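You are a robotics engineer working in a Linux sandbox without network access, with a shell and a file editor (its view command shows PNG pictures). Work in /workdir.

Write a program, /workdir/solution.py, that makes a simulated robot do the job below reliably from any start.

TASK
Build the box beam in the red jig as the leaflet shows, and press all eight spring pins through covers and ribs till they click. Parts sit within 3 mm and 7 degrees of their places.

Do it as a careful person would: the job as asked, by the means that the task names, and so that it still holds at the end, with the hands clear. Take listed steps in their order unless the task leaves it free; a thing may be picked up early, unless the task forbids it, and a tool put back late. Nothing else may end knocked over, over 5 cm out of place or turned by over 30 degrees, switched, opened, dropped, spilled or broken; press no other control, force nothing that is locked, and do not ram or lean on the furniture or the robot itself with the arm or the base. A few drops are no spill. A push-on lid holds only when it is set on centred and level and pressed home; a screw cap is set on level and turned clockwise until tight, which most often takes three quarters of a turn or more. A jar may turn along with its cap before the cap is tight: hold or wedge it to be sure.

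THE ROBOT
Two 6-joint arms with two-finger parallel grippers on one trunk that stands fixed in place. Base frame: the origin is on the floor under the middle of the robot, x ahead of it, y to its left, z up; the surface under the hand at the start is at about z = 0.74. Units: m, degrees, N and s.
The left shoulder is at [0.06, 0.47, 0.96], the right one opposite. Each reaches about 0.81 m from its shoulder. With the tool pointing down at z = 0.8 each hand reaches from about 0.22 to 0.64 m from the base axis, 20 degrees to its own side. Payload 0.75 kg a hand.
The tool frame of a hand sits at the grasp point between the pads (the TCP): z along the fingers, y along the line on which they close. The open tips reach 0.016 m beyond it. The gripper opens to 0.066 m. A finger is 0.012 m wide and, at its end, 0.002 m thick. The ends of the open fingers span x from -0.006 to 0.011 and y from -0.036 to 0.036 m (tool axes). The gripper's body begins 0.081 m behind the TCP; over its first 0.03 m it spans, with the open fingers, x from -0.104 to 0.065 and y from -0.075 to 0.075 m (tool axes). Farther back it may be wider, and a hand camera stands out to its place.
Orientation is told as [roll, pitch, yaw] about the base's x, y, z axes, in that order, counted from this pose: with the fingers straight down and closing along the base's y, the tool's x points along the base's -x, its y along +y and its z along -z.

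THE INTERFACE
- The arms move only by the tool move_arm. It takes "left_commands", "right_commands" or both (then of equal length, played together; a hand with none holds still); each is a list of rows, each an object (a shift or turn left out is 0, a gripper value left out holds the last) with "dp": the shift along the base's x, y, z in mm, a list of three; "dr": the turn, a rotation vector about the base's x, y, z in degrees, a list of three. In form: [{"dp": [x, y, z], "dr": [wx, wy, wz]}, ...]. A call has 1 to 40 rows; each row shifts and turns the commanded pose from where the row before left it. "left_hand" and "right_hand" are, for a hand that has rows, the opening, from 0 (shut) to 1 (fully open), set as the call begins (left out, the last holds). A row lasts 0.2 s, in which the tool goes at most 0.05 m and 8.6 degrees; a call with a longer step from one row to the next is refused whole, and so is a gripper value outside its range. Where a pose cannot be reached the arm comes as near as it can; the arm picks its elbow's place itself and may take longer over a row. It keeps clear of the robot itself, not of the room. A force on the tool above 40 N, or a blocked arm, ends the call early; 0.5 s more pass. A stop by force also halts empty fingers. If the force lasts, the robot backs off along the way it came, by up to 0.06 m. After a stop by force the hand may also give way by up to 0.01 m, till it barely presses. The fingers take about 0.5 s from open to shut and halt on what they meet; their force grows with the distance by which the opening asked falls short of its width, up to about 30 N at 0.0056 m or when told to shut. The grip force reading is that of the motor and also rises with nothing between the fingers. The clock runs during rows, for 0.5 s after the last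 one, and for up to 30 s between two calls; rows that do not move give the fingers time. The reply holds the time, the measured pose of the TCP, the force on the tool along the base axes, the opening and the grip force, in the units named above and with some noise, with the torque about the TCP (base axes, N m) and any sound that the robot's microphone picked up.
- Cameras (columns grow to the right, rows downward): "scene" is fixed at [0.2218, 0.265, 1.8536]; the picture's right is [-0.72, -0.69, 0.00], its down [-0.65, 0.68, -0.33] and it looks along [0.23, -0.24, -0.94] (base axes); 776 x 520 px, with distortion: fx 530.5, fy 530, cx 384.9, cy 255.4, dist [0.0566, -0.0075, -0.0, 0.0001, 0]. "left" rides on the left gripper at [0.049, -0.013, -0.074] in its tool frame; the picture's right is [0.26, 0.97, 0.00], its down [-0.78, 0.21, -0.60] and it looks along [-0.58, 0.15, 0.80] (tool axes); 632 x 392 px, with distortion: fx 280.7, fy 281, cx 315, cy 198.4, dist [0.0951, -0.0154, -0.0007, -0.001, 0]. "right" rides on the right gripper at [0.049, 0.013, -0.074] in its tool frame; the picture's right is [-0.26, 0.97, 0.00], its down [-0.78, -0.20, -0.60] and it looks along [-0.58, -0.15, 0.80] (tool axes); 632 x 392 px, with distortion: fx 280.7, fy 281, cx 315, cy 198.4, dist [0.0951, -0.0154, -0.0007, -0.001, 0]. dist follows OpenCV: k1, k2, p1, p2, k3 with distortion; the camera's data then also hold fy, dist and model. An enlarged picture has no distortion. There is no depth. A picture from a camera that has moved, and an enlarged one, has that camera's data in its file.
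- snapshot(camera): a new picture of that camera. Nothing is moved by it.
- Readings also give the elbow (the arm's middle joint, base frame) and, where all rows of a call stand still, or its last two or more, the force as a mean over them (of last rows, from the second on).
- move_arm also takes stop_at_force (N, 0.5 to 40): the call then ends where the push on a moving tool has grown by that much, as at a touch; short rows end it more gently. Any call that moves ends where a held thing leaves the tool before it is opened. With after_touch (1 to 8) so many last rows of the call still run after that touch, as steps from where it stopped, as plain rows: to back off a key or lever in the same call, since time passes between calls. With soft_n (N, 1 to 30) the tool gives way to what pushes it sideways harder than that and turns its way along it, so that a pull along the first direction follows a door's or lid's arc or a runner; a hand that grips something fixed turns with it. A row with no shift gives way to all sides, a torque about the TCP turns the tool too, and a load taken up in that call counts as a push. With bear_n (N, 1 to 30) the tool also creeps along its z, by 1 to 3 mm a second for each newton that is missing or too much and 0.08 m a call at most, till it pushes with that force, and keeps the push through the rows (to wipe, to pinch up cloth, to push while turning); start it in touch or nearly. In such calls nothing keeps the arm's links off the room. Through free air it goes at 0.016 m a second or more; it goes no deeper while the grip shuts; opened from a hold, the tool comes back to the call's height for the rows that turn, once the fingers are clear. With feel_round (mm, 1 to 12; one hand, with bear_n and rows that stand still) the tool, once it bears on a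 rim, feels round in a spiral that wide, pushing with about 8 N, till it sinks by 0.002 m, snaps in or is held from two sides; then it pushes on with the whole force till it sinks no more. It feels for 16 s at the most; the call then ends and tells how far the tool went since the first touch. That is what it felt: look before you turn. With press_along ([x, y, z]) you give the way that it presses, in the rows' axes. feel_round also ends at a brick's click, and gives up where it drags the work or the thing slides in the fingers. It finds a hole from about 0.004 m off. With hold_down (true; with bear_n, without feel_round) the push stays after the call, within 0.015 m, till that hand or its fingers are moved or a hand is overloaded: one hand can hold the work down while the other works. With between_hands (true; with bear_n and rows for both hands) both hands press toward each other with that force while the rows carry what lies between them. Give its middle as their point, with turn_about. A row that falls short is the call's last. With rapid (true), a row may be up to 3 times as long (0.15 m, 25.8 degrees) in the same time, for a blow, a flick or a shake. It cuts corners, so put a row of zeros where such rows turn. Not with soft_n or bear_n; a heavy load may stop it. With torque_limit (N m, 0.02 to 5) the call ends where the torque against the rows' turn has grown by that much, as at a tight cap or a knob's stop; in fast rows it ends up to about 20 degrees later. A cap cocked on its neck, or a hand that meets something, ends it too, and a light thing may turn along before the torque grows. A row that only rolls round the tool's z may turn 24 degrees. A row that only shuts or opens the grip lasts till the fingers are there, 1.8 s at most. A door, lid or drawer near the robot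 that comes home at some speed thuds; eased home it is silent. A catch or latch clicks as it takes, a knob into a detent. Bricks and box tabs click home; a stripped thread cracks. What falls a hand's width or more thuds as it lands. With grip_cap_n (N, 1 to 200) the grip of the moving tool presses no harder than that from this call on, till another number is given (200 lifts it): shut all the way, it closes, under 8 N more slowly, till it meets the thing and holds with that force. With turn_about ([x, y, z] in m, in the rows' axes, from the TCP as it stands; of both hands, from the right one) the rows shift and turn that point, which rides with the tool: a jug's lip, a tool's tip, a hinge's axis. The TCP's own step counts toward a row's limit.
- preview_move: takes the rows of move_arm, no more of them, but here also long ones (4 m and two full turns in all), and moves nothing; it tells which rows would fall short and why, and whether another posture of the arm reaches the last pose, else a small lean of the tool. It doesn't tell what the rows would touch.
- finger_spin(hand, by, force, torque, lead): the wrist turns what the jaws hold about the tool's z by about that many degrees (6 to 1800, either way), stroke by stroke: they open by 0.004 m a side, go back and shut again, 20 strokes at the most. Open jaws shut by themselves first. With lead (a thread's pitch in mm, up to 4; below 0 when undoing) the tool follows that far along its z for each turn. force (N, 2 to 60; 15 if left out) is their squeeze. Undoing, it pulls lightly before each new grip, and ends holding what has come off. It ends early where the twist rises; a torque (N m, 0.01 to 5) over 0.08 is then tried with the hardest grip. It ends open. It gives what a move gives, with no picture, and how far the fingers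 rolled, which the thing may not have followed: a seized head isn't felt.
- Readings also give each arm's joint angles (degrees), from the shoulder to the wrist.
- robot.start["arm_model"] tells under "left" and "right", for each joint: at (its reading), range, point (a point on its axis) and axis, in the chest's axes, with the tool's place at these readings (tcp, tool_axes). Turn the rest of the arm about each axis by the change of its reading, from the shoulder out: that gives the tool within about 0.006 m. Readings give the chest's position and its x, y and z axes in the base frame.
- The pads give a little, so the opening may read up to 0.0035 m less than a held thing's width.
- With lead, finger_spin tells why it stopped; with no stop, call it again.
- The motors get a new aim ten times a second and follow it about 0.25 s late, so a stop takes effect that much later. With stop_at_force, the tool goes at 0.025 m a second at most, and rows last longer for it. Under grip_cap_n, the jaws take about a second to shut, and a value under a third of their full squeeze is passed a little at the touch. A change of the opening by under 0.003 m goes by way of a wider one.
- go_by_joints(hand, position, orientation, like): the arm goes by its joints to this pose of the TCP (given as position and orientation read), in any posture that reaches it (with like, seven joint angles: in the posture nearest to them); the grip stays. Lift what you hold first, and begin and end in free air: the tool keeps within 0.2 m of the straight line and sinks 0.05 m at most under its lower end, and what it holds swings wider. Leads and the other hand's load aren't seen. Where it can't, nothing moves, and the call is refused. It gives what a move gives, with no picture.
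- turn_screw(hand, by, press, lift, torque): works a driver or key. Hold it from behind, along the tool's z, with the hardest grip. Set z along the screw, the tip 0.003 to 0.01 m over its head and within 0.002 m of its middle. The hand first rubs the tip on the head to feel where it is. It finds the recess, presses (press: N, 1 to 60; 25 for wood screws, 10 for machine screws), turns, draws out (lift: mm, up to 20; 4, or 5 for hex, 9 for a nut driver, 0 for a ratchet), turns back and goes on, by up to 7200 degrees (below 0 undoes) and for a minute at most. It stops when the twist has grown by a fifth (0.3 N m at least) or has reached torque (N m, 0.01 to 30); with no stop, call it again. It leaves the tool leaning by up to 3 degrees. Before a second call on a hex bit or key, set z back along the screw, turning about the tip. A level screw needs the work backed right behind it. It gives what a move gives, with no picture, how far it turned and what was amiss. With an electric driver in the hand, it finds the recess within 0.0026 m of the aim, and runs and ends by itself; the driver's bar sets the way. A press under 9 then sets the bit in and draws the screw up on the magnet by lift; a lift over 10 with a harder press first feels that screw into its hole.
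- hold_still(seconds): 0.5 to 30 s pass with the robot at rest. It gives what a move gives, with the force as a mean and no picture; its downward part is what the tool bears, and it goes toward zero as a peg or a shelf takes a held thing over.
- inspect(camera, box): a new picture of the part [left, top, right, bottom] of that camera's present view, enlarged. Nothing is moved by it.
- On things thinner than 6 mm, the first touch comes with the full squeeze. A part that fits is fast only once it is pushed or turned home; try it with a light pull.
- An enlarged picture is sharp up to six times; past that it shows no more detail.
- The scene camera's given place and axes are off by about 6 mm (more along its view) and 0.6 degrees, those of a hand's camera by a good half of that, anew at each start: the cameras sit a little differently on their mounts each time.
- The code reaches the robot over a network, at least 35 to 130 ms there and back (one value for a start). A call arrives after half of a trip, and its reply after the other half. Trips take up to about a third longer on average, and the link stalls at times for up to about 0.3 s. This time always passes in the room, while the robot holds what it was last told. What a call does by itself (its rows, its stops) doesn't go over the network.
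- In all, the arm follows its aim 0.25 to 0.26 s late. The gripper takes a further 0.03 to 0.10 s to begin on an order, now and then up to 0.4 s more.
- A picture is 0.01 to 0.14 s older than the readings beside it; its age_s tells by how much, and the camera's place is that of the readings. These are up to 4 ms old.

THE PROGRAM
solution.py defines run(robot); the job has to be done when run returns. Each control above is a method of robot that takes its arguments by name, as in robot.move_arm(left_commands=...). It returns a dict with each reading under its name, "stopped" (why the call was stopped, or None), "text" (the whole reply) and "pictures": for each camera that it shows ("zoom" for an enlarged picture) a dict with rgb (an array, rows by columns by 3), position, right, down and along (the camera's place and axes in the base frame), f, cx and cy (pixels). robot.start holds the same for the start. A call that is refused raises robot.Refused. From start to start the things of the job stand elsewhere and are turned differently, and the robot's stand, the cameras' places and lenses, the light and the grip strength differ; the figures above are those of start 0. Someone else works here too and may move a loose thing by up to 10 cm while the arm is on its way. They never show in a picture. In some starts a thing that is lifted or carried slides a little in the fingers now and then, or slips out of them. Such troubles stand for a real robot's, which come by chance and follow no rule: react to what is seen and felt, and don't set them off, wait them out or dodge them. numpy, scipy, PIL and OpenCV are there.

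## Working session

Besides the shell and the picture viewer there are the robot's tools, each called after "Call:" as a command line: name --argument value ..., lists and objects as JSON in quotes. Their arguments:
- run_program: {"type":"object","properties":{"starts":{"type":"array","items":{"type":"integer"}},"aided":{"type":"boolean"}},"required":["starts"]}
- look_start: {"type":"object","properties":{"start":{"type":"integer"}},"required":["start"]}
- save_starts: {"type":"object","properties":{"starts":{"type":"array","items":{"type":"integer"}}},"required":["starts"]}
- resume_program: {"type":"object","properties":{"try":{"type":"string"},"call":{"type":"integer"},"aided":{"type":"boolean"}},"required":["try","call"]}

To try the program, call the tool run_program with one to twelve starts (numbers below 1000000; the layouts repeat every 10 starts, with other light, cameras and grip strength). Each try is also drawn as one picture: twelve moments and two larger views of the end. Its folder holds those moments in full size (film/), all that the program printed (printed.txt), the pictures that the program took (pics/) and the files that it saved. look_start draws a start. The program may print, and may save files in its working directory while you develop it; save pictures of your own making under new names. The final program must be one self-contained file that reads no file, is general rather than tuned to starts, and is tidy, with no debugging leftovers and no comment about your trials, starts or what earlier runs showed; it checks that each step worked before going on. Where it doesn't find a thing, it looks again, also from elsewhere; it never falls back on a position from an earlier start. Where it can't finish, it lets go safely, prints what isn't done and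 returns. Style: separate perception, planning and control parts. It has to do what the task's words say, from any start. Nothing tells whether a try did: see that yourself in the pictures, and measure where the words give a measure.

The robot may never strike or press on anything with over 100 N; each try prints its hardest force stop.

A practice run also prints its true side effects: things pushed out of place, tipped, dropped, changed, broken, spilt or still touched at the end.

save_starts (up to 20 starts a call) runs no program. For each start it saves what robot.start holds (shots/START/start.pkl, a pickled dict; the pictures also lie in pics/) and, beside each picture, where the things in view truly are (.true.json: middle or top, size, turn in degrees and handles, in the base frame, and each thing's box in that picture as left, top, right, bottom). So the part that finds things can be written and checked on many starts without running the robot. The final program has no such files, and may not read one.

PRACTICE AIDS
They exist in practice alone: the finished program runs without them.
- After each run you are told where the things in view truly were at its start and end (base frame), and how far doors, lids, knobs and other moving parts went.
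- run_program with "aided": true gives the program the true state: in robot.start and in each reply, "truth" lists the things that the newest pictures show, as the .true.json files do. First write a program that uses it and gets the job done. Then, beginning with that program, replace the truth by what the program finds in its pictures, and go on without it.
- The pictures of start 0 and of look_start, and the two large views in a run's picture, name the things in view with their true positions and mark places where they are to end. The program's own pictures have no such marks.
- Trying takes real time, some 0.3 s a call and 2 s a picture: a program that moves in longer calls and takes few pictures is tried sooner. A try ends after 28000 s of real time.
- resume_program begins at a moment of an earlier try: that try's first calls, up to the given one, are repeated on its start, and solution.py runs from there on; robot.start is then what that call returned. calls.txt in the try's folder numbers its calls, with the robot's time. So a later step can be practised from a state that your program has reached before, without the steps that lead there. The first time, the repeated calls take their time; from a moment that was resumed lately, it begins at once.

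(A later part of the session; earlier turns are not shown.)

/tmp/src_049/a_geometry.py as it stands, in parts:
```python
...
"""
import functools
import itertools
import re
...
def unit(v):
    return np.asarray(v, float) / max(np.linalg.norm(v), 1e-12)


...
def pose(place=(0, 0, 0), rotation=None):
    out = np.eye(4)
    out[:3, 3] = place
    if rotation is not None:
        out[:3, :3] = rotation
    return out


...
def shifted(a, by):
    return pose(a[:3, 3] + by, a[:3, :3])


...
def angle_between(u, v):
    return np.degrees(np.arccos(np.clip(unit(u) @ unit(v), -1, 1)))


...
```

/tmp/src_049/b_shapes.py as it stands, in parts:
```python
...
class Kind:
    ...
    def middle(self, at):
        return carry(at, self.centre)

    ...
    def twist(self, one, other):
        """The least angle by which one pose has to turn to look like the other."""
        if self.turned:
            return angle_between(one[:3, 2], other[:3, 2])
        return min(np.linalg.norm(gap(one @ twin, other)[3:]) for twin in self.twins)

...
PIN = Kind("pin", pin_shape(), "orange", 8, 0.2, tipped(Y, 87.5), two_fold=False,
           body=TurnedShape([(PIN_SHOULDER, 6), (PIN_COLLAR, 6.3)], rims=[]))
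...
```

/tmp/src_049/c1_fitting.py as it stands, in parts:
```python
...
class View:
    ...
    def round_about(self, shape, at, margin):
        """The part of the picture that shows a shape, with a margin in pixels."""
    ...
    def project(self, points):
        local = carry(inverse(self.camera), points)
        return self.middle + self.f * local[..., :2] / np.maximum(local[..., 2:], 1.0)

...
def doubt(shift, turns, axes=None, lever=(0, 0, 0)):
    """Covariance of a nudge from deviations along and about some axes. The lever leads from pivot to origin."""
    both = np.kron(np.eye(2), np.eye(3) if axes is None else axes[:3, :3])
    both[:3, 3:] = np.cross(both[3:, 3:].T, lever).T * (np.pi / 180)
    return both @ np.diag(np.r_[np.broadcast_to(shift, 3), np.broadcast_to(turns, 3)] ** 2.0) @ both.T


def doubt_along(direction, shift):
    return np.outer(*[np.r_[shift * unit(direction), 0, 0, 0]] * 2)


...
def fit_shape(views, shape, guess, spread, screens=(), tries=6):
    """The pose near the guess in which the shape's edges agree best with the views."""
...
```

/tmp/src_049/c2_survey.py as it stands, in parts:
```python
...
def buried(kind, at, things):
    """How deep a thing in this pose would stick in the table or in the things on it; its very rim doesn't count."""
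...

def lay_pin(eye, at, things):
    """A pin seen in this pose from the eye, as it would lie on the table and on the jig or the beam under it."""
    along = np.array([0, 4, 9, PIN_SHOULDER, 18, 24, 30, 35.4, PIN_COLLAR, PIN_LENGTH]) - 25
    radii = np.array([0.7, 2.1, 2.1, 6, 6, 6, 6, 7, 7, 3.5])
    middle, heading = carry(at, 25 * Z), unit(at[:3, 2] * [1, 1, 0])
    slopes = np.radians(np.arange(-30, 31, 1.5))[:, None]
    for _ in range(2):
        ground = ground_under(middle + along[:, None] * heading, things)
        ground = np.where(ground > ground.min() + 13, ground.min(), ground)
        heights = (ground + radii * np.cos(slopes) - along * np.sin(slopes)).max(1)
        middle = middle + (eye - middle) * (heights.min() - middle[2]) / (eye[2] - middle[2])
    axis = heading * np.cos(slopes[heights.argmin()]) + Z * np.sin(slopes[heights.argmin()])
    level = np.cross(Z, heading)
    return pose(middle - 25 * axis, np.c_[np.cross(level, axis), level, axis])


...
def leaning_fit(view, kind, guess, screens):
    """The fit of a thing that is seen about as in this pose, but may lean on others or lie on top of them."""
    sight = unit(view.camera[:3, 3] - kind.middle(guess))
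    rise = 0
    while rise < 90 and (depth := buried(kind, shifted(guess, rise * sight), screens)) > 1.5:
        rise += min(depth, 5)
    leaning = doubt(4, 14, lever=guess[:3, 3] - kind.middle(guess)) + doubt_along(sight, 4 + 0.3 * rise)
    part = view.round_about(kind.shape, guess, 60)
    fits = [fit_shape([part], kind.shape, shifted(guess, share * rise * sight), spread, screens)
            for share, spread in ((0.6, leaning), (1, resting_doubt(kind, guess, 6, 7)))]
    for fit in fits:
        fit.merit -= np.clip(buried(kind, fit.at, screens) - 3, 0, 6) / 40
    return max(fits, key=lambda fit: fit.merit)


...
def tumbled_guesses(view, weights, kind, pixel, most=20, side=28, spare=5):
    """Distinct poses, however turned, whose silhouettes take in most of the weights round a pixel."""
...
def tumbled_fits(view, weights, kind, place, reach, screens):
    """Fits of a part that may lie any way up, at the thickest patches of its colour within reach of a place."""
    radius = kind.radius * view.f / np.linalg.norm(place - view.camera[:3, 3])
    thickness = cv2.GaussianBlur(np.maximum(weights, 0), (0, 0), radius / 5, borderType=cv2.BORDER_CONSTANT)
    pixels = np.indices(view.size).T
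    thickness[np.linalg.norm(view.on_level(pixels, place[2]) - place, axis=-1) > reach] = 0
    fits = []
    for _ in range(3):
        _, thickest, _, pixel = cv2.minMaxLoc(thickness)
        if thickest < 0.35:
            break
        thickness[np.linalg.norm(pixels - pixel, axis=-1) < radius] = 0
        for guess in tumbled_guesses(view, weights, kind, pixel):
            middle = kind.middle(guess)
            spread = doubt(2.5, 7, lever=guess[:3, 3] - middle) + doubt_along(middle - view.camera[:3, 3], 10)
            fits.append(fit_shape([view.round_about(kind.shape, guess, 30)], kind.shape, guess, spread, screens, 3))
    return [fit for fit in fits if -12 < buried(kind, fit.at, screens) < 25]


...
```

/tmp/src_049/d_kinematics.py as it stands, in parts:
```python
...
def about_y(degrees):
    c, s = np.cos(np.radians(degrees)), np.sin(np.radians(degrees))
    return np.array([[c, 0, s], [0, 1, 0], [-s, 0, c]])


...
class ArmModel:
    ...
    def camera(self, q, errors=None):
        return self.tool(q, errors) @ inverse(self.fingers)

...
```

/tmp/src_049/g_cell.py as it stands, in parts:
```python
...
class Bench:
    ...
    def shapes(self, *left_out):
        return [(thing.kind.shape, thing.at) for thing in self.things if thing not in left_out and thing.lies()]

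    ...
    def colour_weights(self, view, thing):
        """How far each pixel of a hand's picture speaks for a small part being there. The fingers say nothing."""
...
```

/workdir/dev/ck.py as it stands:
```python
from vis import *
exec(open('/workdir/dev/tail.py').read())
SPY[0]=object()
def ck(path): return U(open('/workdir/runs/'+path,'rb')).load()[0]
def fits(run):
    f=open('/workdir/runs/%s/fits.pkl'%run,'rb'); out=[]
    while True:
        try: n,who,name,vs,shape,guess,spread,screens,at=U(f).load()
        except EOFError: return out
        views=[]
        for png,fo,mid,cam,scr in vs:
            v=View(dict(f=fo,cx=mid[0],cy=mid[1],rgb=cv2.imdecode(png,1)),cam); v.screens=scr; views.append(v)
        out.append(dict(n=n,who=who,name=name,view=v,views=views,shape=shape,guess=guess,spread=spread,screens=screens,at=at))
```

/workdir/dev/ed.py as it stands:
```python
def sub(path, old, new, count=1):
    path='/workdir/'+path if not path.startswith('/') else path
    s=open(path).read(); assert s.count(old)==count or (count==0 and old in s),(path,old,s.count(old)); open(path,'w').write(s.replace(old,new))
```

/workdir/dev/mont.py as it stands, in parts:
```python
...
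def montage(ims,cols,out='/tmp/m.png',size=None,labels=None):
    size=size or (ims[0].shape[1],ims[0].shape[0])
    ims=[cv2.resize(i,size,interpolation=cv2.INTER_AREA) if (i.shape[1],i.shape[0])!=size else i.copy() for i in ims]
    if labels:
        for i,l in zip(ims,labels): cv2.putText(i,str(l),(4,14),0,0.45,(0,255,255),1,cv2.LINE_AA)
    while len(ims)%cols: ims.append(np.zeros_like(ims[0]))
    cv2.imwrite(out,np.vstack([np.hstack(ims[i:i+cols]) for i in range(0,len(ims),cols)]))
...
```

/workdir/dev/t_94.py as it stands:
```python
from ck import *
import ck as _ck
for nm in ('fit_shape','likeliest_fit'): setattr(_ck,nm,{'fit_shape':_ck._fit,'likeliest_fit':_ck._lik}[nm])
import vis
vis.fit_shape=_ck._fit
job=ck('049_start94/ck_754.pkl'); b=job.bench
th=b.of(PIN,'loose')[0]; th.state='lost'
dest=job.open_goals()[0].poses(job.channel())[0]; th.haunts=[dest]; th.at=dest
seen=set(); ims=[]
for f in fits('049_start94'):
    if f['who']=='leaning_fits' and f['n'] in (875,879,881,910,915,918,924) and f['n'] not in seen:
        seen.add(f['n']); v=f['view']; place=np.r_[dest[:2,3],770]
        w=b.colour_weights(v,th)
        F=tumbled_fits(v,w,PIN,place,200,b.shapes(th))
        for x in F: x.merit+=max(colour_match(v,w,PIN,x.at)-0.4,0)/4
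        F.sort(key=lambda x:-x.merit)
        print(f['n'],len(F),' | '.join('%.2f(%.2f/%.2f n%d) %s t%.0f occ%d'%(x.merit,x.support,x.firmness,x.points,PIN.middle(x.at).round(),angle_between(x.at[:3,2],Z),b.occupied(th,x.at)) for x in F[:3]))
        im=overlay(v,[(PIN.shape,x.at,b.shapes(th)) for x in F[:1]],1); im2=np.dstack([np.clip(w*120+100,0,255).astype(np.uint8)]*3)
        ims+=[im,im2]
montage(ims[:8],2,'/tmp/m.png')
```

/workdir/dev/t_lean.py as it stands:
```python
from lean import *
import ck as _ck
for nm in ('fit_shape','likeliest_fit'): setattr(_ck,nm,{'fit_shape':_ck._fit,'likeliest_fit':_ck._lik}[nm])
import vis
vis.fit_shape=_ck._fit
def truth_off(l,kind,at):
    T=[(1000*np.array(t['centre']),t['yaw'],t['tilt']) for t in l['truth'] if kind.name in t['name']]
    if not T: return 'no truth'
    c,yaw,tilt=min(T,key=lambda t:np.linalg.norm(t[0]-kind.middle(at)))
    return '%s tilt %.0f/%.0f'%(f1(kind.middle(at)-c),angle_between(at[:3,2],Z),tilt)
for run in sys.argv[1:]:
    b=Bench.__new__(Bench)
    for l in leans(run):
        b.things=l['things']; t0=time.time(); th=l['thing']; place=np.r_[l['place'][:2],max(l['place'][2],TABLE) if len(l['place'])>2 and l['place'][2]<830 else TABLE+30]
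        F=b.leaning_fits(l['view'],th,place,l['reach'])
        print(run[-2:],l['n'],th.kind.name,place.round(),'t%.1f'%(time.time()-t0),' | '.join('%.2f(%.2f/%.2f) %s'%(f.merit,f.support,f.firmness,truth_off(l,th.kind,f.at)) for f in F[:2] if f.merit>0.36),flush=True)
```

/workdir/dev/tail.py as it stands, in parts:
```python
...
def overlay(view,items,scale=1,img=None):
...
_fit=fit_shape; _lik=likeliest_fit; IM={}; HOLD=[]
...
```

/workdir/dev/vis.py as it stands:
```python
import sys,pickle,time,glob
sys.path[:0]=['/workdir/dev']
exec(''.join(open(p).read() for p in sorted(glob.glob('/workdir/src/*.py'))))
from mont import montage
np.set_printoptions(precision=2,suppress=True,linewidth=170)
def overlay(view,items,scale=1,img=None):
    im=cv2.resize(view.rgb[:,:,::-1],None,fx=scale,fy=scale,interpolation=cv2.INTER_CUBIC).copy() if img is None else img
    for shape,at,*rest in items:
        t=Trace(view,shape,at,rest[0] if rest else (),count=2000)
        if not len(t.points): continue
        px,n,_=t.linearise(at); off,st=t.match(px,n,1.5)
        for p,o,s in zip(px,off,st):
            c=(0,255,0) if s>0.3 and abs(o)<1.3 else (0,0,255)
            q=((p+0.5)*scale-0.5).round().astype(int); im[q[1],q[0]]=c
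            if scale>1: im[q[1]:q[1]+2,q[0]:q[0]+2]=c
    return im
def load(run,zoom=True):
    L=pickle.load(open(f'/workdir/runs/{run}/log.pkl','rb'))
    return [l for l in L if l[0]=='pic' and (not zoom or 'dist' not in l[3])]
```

View /tmp/m.png

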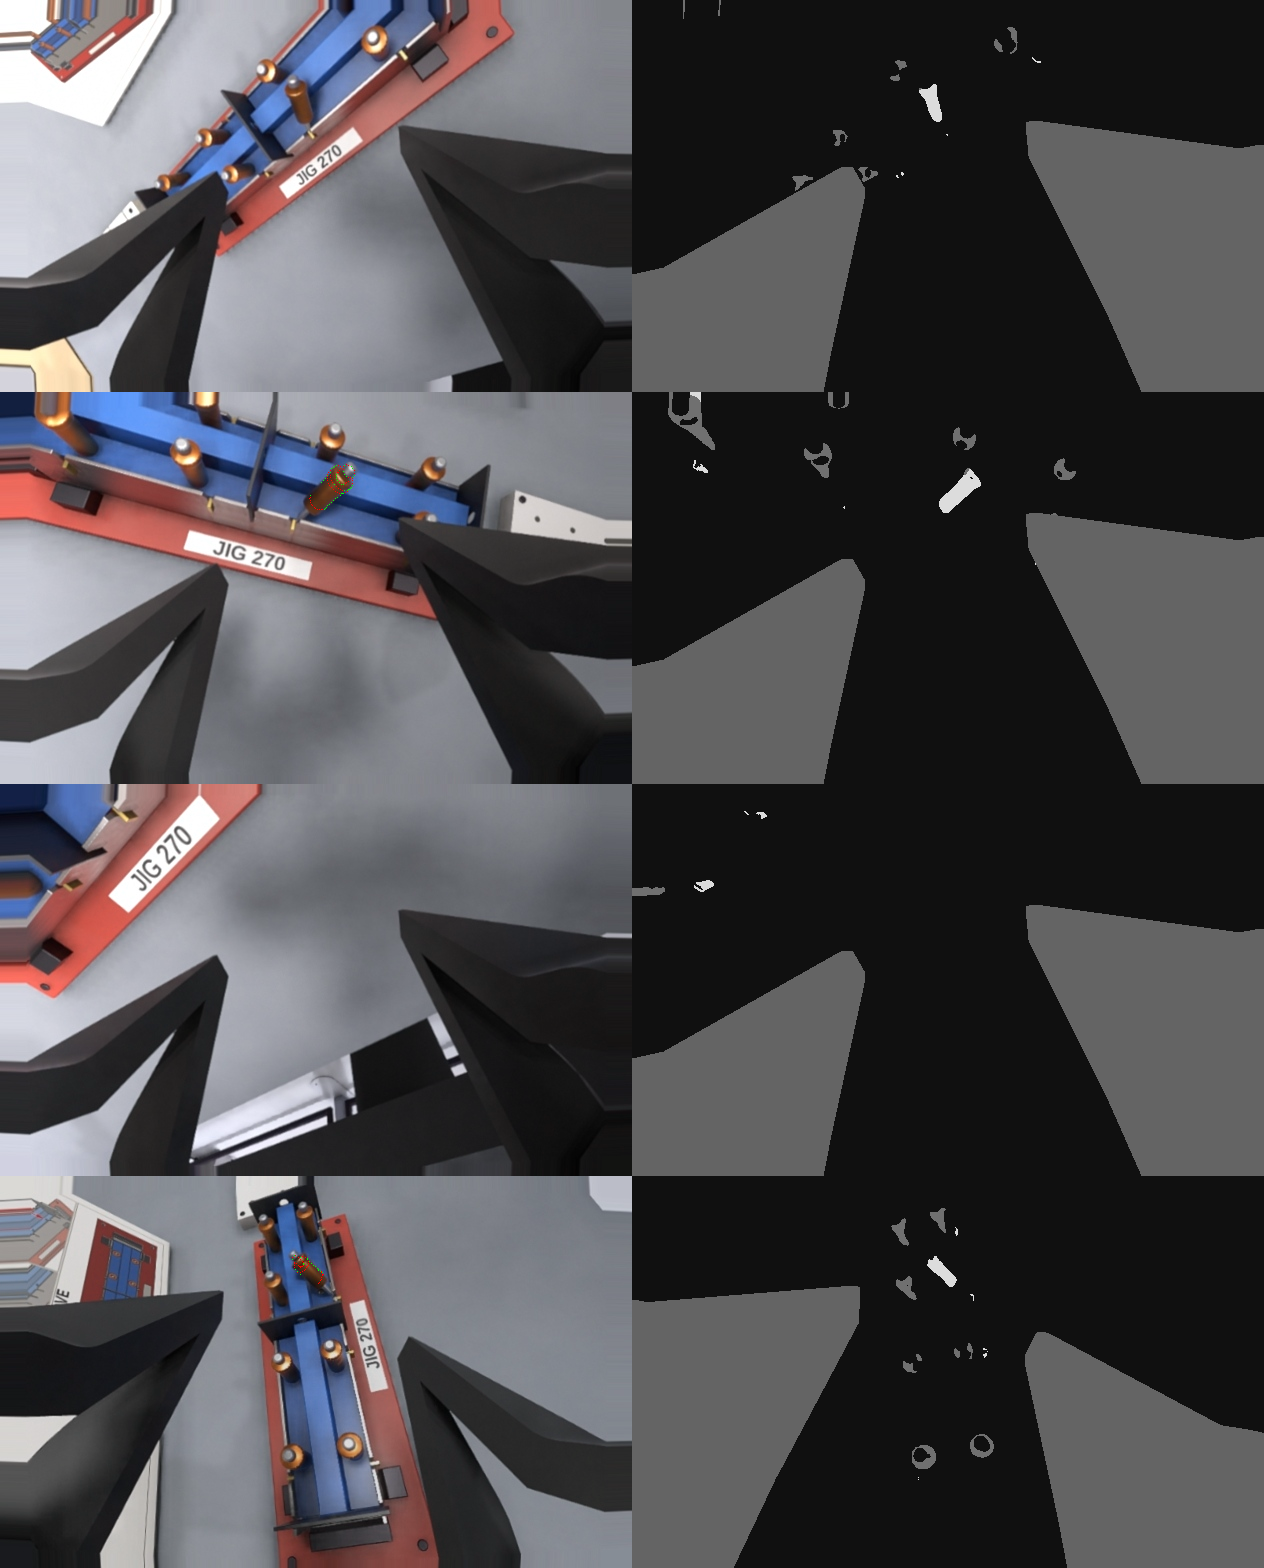

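```bash
cd /workdir/dev && cat > t_94b.py <<'E'
exec(open('t_94.py').read().split('seen=set()')[0])
seen=set(); ims=[]; V=[]
for f in fits('049_start94'):
    if f['who']=='leaning_fits' and f['n'] in (875,879,910,918,924) and f['n'] not in seen:
        seen.add(f['n']); V.append(f['view'])
print(dest[:3,3])
best=[]
for tilt in (20,35,50):
  for dx in (-8,-4):
    g=pose(dest[:3,3]+[dx,2,14],about_y(tilt))
    f=_ck._fit(V,PIN.shape,g,doubt(4,8),[]); best.append(f)
f=max(best,key=lambda f:f.merit); print('%.2f/%.2f'%(f.support,f.firmness),f.at[:3,3]-dest[:3,3],f.at[:3,2],PIN.middle(f.at),buried(PIN,f.at,b.shapes(th)))
for v in V:
    g=_ck._fit([v],PIN.shape,f.at,doubt(2,4),b.shapes(th)); print('%.2f/%.2f n%d'%(g.support,g.firmness,g.points),PIN.middle(g.at),buried(PIN,g.at,b.shapes(th)))
    p=v.round_about(PIN.shape,f.at,25); ims.append(cv2.resize(overlay(p,[(PIN.shape,g.at,b.shapes(th))],5),(500,500)))
    w=b.colour_weights(v,th)
    px=v.project(PIN.middle(f.at))
    G_=tumbled_guesses(v,w,PIN,px)
    print('   guesses',' '.join('%s t%.0f/%.0f'%((PIN.middle(x)-PIN.middle(f.at)).round(),angle_between(x[:3,2],Z),PIN.twist(x,f.at)) for x in G_[:8]))
montage(ims,3,'/tmp/m.png')
E
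python3 t_94b.py
```

```text
[493.71 -81.32 780.3 ]
0.44/0.29 [-5.68  7.23  9.59] [ 0.43 -0.43  0.79] [497.74 -83.72 807.76] 2.5177539160766855
0.48/0.44 n72 [497.81 -83.41 807.57] 2.4557419537090937
   guesses [ 19.  16. -56.] t46/10 [ 19.  16. -56.] t70/36 [ 23.  14. -55.] t128/163 [ 19.  16. -56.] t93/60 [ 23.  14. -55.] t81/113 [ 24.  14. -54.] t105/138 [ 12.  10. -36.] t119/88 [ 16.   8. -35.] t148/173
0.45/0.38 n87 [497.95 -83.73 806.9 ] 3.1356407752111863
   guesses [  9.  -2. -18.] t42/6 [ 14.  -5. -15.] t144/177 [  9.  -2. -18.] t85/49 [ 14.  -5. -15.] t95/131 [  9.  -2. -18.] t26/17 [ 14.  -5. -15.] t120/155 [ 14.  -6. -15.] t72/109 [ 5. -3.  0.] t166/155
0.43/0.29 n59 [497.83 -84.13 807.42] 2.528920526082402
   guesses [  4. -34. -36.] t33/7 [  7. -38. -32.] t147/173 [  4. -34. -36.] t72/36 [  7. -38. -32.] t108/144 [  4. -20. -14.] t154/149 [  7. -38. -31.] t85/121 [  2. -18. -16.] t95/59 [  4. -34. -36.] t12/29
0.47/0.25 n58 [497.81 -83.71 807.55] 2.6899873638595864
   guesses [ 29. -15. -11.] t126/161 [ 26. -13. -16.] t12/26 [ 26. -13. -16.] t56/18 [ 28. -16. -11.] t158/160 [ 28. -14. -12.] t174/140 [ 3. -2. -0.] t75/40 [ 3. -2. -0.] t17/47 [ 5. -4.  4.] t103/140
0.43/0.20 n59 [497.99 -83.88 807.71] 2.5171249390936055
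   guesses [ 23. -23. -11.] t126/163 [ 21. -21. -16.] t11/27 [ 23. -23. -11.] t169/153 [ 21. -21. -16.] t48/11 [ 22. -20. -15.] t68/30 [ 22. -24. -11.] t105/142 [ 5. -4.  4.] t160/122 [ 3. -3. -0.] t20/58
```

View /tmp/m.png

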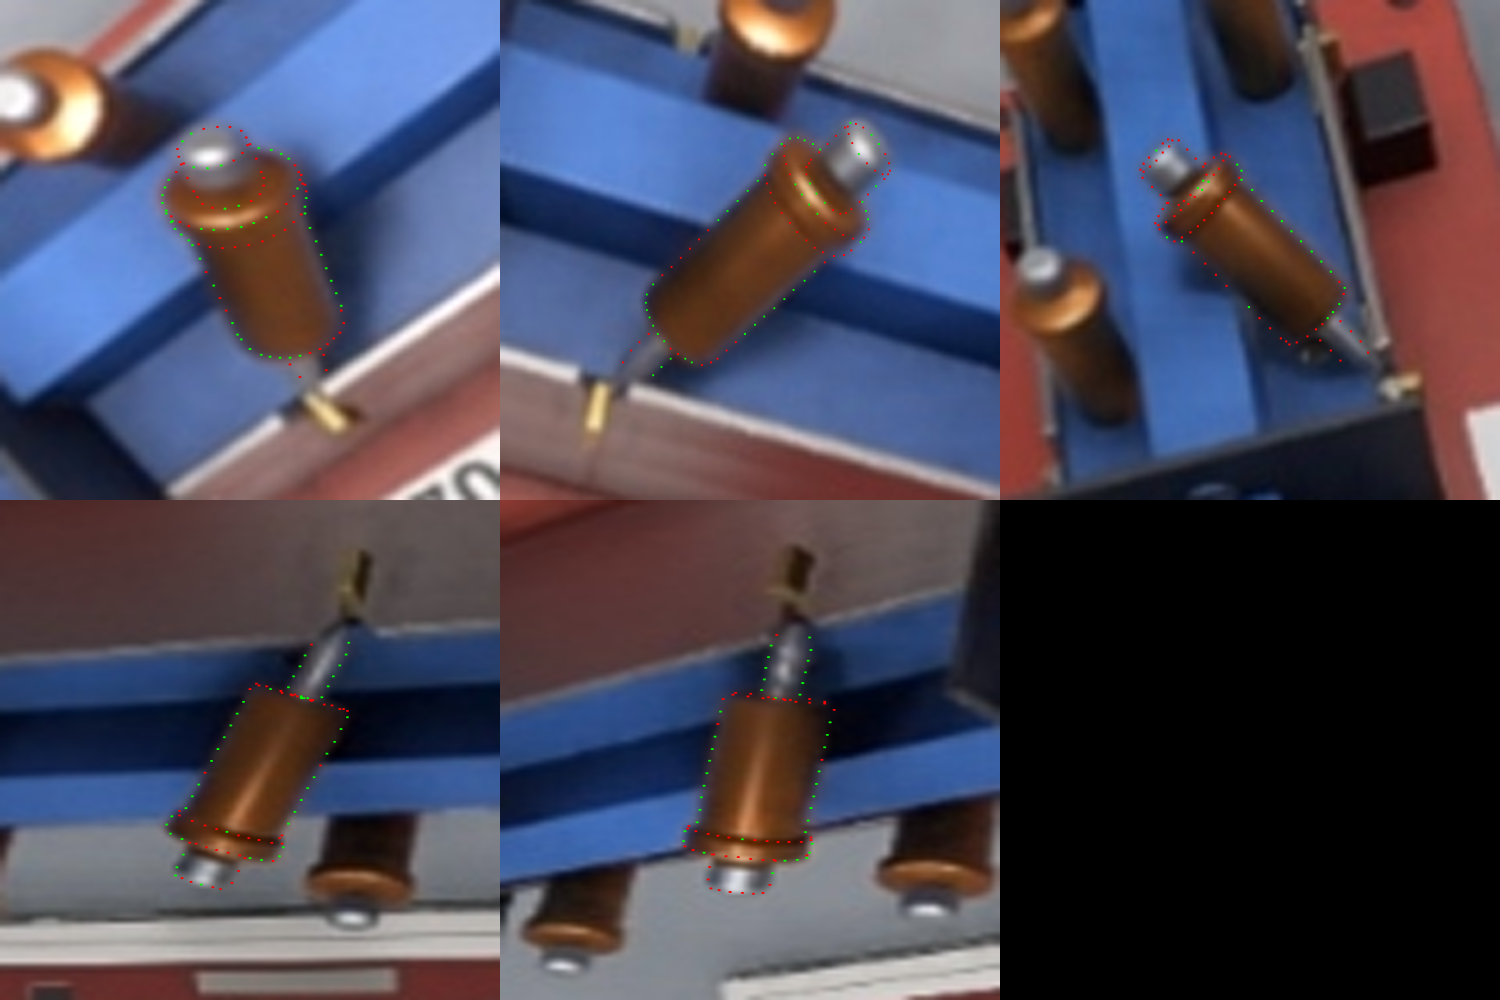

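```bash
cd /workdir && cat > /tmp/e4.py <<'E'
import sys; sys.path.insert(0,'/workdir/dev')
from ed import sub
A,C='/workdir/src/a_geometry.py','/workdir/src/c2_survey.py'
sub(A,'import functools\n','import contextlib\nimport functools\n')
sub(C,'''def lay_pin(eye, at, things):
''','''def rise_clear(kind, at, sight, things):
    """How far a thing has to come up along the line of sight to lie on the table and its things, not in them."""
    rise = 0
    while rise < 90 and (depth := buried(kind, shifted(at, rise * sight), things)) > 1.5:
        rise += min(depth, 5)
    return rise


def lay_pin(eye, at, things):
''')
sub(C,'''    rise = 0
    while rise < 90 and (depth := buried(kind, shifted(guess, rise * sight), screens)) > 1.5:
        rise += min(depth, 5)
    leaning''','''    rise = rise_clear(kind, guess, sight, screens)
    leaning''')
sub(C,'''            middle = kind.middle(guess)
            spread = doubt(2.5, 7, lever=guess[:3, 3] - middle) + doubt_along(middle - view.camera[:3, 3], 10)
''','''            sight = unit(view.camera[:3, 3] - kind.middle(guess))
            if kind is PIN:
                guess = shifted(guess, rise_clear(kind, guess, sight, screens) * sight)
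            spread = doubt(2.5, 7, lever=guess[:3, 3] - kind.middle(guess)) + doubt_along(sight, 5 if kind is PIN else 10)
''')
E
python3 /tmp/e4.py; cd dev; python3 t_94.py;  timeout 500 python3 t_lean.py 048_start80 048_start82 2>&1 | grep ' pin ' | grep '(' | cut -c1-200 | awk 'NR%2' | tail -50
```

```text
875 18 0.22(0.19/0.17 n70) [499. -86. 813.] t141 occ0 | 0.22(0.20/0.16 n73) [497. -84. 811.] t36 occ0 | 0.21(0.19/0.17 n76) [496. -83. 808.] t52 occ0
879 12 0.29(0.24/0.19 n85) [498. -84. 806.] t40 occ0 | 0.26(0.22/0.17 n91) [495. -83. 810.] t82 occ0 | 0.26(0.21/0.17 n90) [500. -86. 813.] t141 occ0
881 0 
910 18 0.19(0.16/0.10 n66) [498. -83. 809.] t71 occ0 | 0.19(0.14/0.10 n60) [498. -80. 813.] t90 occ0 | 0.17(0.14/0.08 n67) [498. -83. 810.] t33 occ0
915 20 0.26(0.23/0.19 n59) [496. -85. 807.] t48 occ0 | 0.23(0.19/0.13 n47) [493. -95. 799.] t78 occ0 | 0.22(0.19/0.12 n50) [494. -92. 802.] t61 occ0
918 18 0.32(0.29/0.17 n63) [498. -84. 808.] t49 occ0 | 0.27(0.23/0.12 n63) [498. -84. 810.] t68 occ0 | 0.26(0.24/0.13 n67) [494. -82. 812.] t16 occ0
924 17 0.27(0.26/0.10 n62) [499. -85. 808.] t47 occ0 | 0.23(0.20/0.09 n57) [496. -82. 810.] t22 occ0 | 0.23(0.21/0.10 n68) [494. -80. 813.] t10 occ0
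80 1082 pin [ 720. -350.  740.] t0.7 0.37(0.44/0.23) [166.7 -305.4 12.2] tilt 112/87
80 1265 pin [512.  76. 770.] t0.7 0.44(0.38/0.36) [3.2 -1.0 -0.3] tilt 177/180
80 1318 pin [512.  76. 770.] t0.7 0.46(0.40/0.39) [3.4 -1.1 -0.5] tilt 176/180
80 1370 pin [512.  76. 770.] t0.7 0.46(0.40/0.39) [3.2 -1.0 -0.5] tilt 176/180
80 1427 pin [512.  76. 770.] t0.7 0.47(0.40/0.39) [3.4 -1.1 -0.4] tilt 177/180 | 0.37(0.30/0.29) [3.6 -0.9 -5.4] tilt 134/180
80 1480 pin [512.  76. 770.] t0.7 0.48(0.42/0.40) [3.4 -1.2 -0.4] tilt 176/180
80 1561 pin [539.  18. 770.] t1.0 0.51(0.45/0.43) [7.6 0.3 0.2] tilt 3/180 | 0.50(0.44/0.40) [-2.0 -2.4 -8.3] tilt 56/180
80 1569 pin [429.  67. 770.] t0.9 0.58(0.54/0.51) [-23.5 -2.5 6.3] tilt 10/1
80 1575 pin [512.  76. 770.] t1.0 0.57(0.54/0.52) [-23.6 -4.1 3.9] tilt 12/1
80 1609 pin [419.  67. 770.] t0.7 0.65(0.59/0.58) [3.5 -1.6 -0.5] tilt 177/180 | 0.50(0.45/0.40) [3.3 -0.8 -3.3] tilt 139/180
82 771 pin [503. -86. 770.] t0.8 0.44(0.39/0.34) [1.0 5.0 -3.1] tilt 120/123 | 0.36(0.33/0.26) [5.5 1.4 -5.6] tilt 65/123
82 936 pin [537. -90. 770.] t0.8 0.51(0.53/0.46) [-0.9 9.4 -5.2] tilt 7/10
82 944 pin [495.  58. 807.] t0.1 0.49(0.50/0.48) [-1.8 8.8 -8.9] tilt 6/10
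82 953 pin [495.  57. 806.] t0.1 0.49(0.50/0.47) [-1.9 8.4 -9.0] tilt 6/10
82 988 pin [488.  57. 770.] t1.3 0.53(0.53/0.51) [-1.5 9.0 -8.1] tilt 6/10
82 1087 pin [650. 110. 740.] t1.2 0.37(0.37/0.32) [-2.6 6.7 -2.7] tilt 59/56
82 1115 pin [515.  60. 800.] t0.7 0.43(0.37/0.34) [0.2 5.4 -0.7] tilt 52/56 | 0.36(0.30/0.29) [-1.3 3.7 5.6] tilt 91/56
```

```bash
cd /workdir && cat > /tmp/e5.py <<'E'
import sys; sys.path.insert(0,'/workdir/dev')
from ed import sub
C='/workdir/src/c2_survey.py'
sub(C,'''            sight = unit(view.camera[:3, 3] - kind.middle(guess))
            if kind is PIN:
                guess = shifted(guess, rise_clear(kind, guess, sight, screens) * sight)
            spread = doubt(2.5, 7, lever=guess[:3, 3] - kind.middle(guess)) + doubt_along(sight, 5 if kind is PIN else 10)
            fits.append(fit_shape([view.round_about(kind.shape, guess, 30)], kind.shape, guess, spread, screens, 3))
''','''            sight = unit(view.camera[:3, 3] - kind.middle(guess))
            if kind is PIN:
                part, depth, guess = view, 5, shifted(guess, rise_clear(kind, guess, sight, screens) * sight)
            else:
                part, depth = view.round_about(kind.shape, guess, 30), 10
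            spread = doubt(2.5, 7, lever=guess[:3, 3] - kind.middle(guess)) + doubt_along(sight, depth)
            fits.append(fit_shape([part], kind.shape, guess, spread, screens, 3))
''')
E
python3 /tmp/e5.py; cd dev; python3 t_94.py;  timeout 500 python3 t_lean.py 048_start80 048_start82 2>&1 | grep ' pin ' | grep '(' | cut -c1-200 | awk 'NR%2' | tail -50
```

```text
875 18 0.48(0.46/0.41 n72) [497. -84. 810.] t37 occ0 | 0.44(0.43/0.38 n73) [497. -83. 806.] t50 occ0 | 0.43(0.40/0.36 n70) [499. -86. 814.] t141 occ0
879 12 0.49(0.44/0.37 n84) [499. -84. 805.] t40 occ0 | 0.47(0.42/0.40 n82) [496. -83. 810.] t66 occ0 | 0.45(0.42/0.33 n83) [498. -84. 807.] t52 occ0
881 0 
910 18 0.44(0.42/0.33 n60) [497. -82. 808.] t55 occ0 | 0.43(0.42/0.28 n65) [498. -84. 808.] t72 occ0 | 0.41(0.39/0.28 n58) [498. -81. 812.] t91 occ0
915 20 0.49(0.47/0.40 n59) [496. -85. 807.] t48 occ0 | 0.45(0.43/0.32 n51) [494. -91. 800.] t61 occ0 | 0.44(0.40/0.30 n43) [495. -94. 802.] t97 occ0
918 18 0.49(0.48/0.31 n63) [498. -84. 808.] t49 occ0 | 0.43(0.41/0.24 n63) [498. -84. 809.] t68 occ0 | 0.42(0.40/0.26 n59) [495. -83. 810.] t33 occ0
924 17 0.43(0.44/0.21 n62) [499. -85. 808.] t47 occ0 | 0.37(0.36/0.17 n58) [499. -85. 811.] t74 occ0 | 0.37(0.37/0.20 n66) [495. -81. 812.] t11 occ0
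80 1068 pin [521. 142. 770.] t0.7 0.42(0.39/0.26) [3.6 1.1 4.1] tilt 110/87
80 1262 pin [426.  67. 770.] t0.7 0.69(0.64/0.63) [4.5 -1.2 -1.0] tilt 177/180 | 0.57(0.51/0.48) [-0.1 -0.3 12.0] tilt 174/180
80 1316 pin [418.  65. 770.] t0.7 0.69(0.63/0.62) [3.4 -1.7 -0.5] tilt 177/180 | 0.58(0.50/0.47) [2.1 3.9 11.2] tilt 170/180
80 1368 pin [429.  67. 770.] t0.8 0.64(0.59/0.56) [3.5 -1.6 -1.1] tilt 177/180 | 0.53(0.46/0.43) [2.6 4.1 11.2] tilt 170/180
80 1425 pin [428.  66. 770.] t0.8 0.66(0.60/0.58) [4.6 -1.2 -1.8] tilt 176/180 | 0.53(0.47/0.45) [3.7 -0.9 -4.0] tilt 144/180
80 1478 pin [419.  65. 770.] t0.8 0.70(0.64/0.63) [3.4 -1.5 -0.5] tilt 177/180 | 0.58(0.52/0.46) [2.1 3.1 11.1] tilt 173/180
80 1561 pin [539.  18. 770.] t1.2 0.52(0.46/0.44) [7.6 0.3 0.2] tilt 3/180 | 0.51(0.45/0.41) [-2.0 -2.4 -8.3] tilt 56/180
80 1567 pin [542.  16. 770.] t0.8 0.51(0.52/0.49) [-25.3 -4.3 1.2] tilt 11/1 | 0.44(0.47/0.39) [-24.8 1.2 17.8] tilt 170/1
80 1572 pin [549.  14. 809.] t0.1 0.52(0.53/0.49) [-25.8 -4.4 0.3] tilt 9/1
80 1577 pin [548.  12. 807.] t0.1 0.48(0.49/0.45) [-22.6 -1.3 5.8] tilt 8/1
80 1611 pin [512.  76. 770.] t1.4 0.67(0.59/0.49) [-29.7 -13.7 3.0] tilt 53/1 | 0.59(0.53/0.52) [3.6 -1.1 -0.2] tilt 177/180
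82 771 pin [503. -86. 770.] t0.8 0.54(0.50/0.44) [1.0 5.1 -3.3] tilt 120/123 | 0.48(0.42/0.39) [-2.3 1.7 5.6] tilt 132/123
82 800 pin [503. -86. 770.] t0.9 0.61(0.56/0.54) [1.2 0.8 -4.7] tilt 120/123 | 0.56(0.52/0.49) [-0.0 7.9 2.8] tilt 128/123
82 936 pin [537. -90. 770.] t0.8 0.51(0.48/0.34) [1.4 4.7 -1.3] tilt 107/124 | 0.51(0.53/0.46) [-0.9 9.4 -5.2] tilt 7/10
82 940 pin [488.  57. 770.] t1.0 0.51(0.52/0.47) [2.2 3.6 -5.5] tilt 9/10 | 0.42(0.43/0.40) [-1.4 2.8 -6.8] tilt 33/10
82 946 pin [ 389. -128.  770.] t0.6 0.41(0.37/0.32) [91.6 16.3 -56.3] tilt 66/124 | 0.37(0.32/0.29) [91.6 17.2 -56.8] tilt 108/124
82 949 pin [489.  59. 770.] t0.9 0.49(0.50/0.46) [-0.5 3.4 -1.0] tilt 9/10 | 0.41(0.41/0.40) [-1.6 3.1 -6.8] tilt 34/10
82 953 pin [495.  57. 806.] t0.1 0.49(0.50/0.47) [-1.9 8.4 -9.0] tilt 6/10
82 959 pin [ 650. -110.  740.] t1.8 0.44(0.42/0.27) [0.4 7.7 -2.8] tilt 119/124 | 0.42(0.41/0.24) [3.9 4.4 3.1] tilt 146/124
82 988 pin [488.  57. 770.] t1.3 0.53(0.49/0.39) [0.9 4.2 -0.1] tilt 95/124 | 0.53(0.53/0.51) [-1.5 9.0 -8.1] tilt 6/10
82 1069 pin [ 525. -140.  770.] t0.7 0.44(0.40/0.33) [0.5 3.0 1.1] tilt 130/124 | 0.39(0.34/0.29) [8.4 4.0 -9.4] tilt 96/124
82 1087 pin [650. 110. 740.] t1.2 0.43(0.43/0.39) [-2.5 6.6 -2.7] tilt 59/56 | 0.39(0.39/0.34) [-0.6 3.8 3.2] tilt 54/53
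82 1107 pin [ 525. -140.  770.] t1.0 0.39(0.41/0.24) [2.5 12.6 -5.7] tilt 136/124
```

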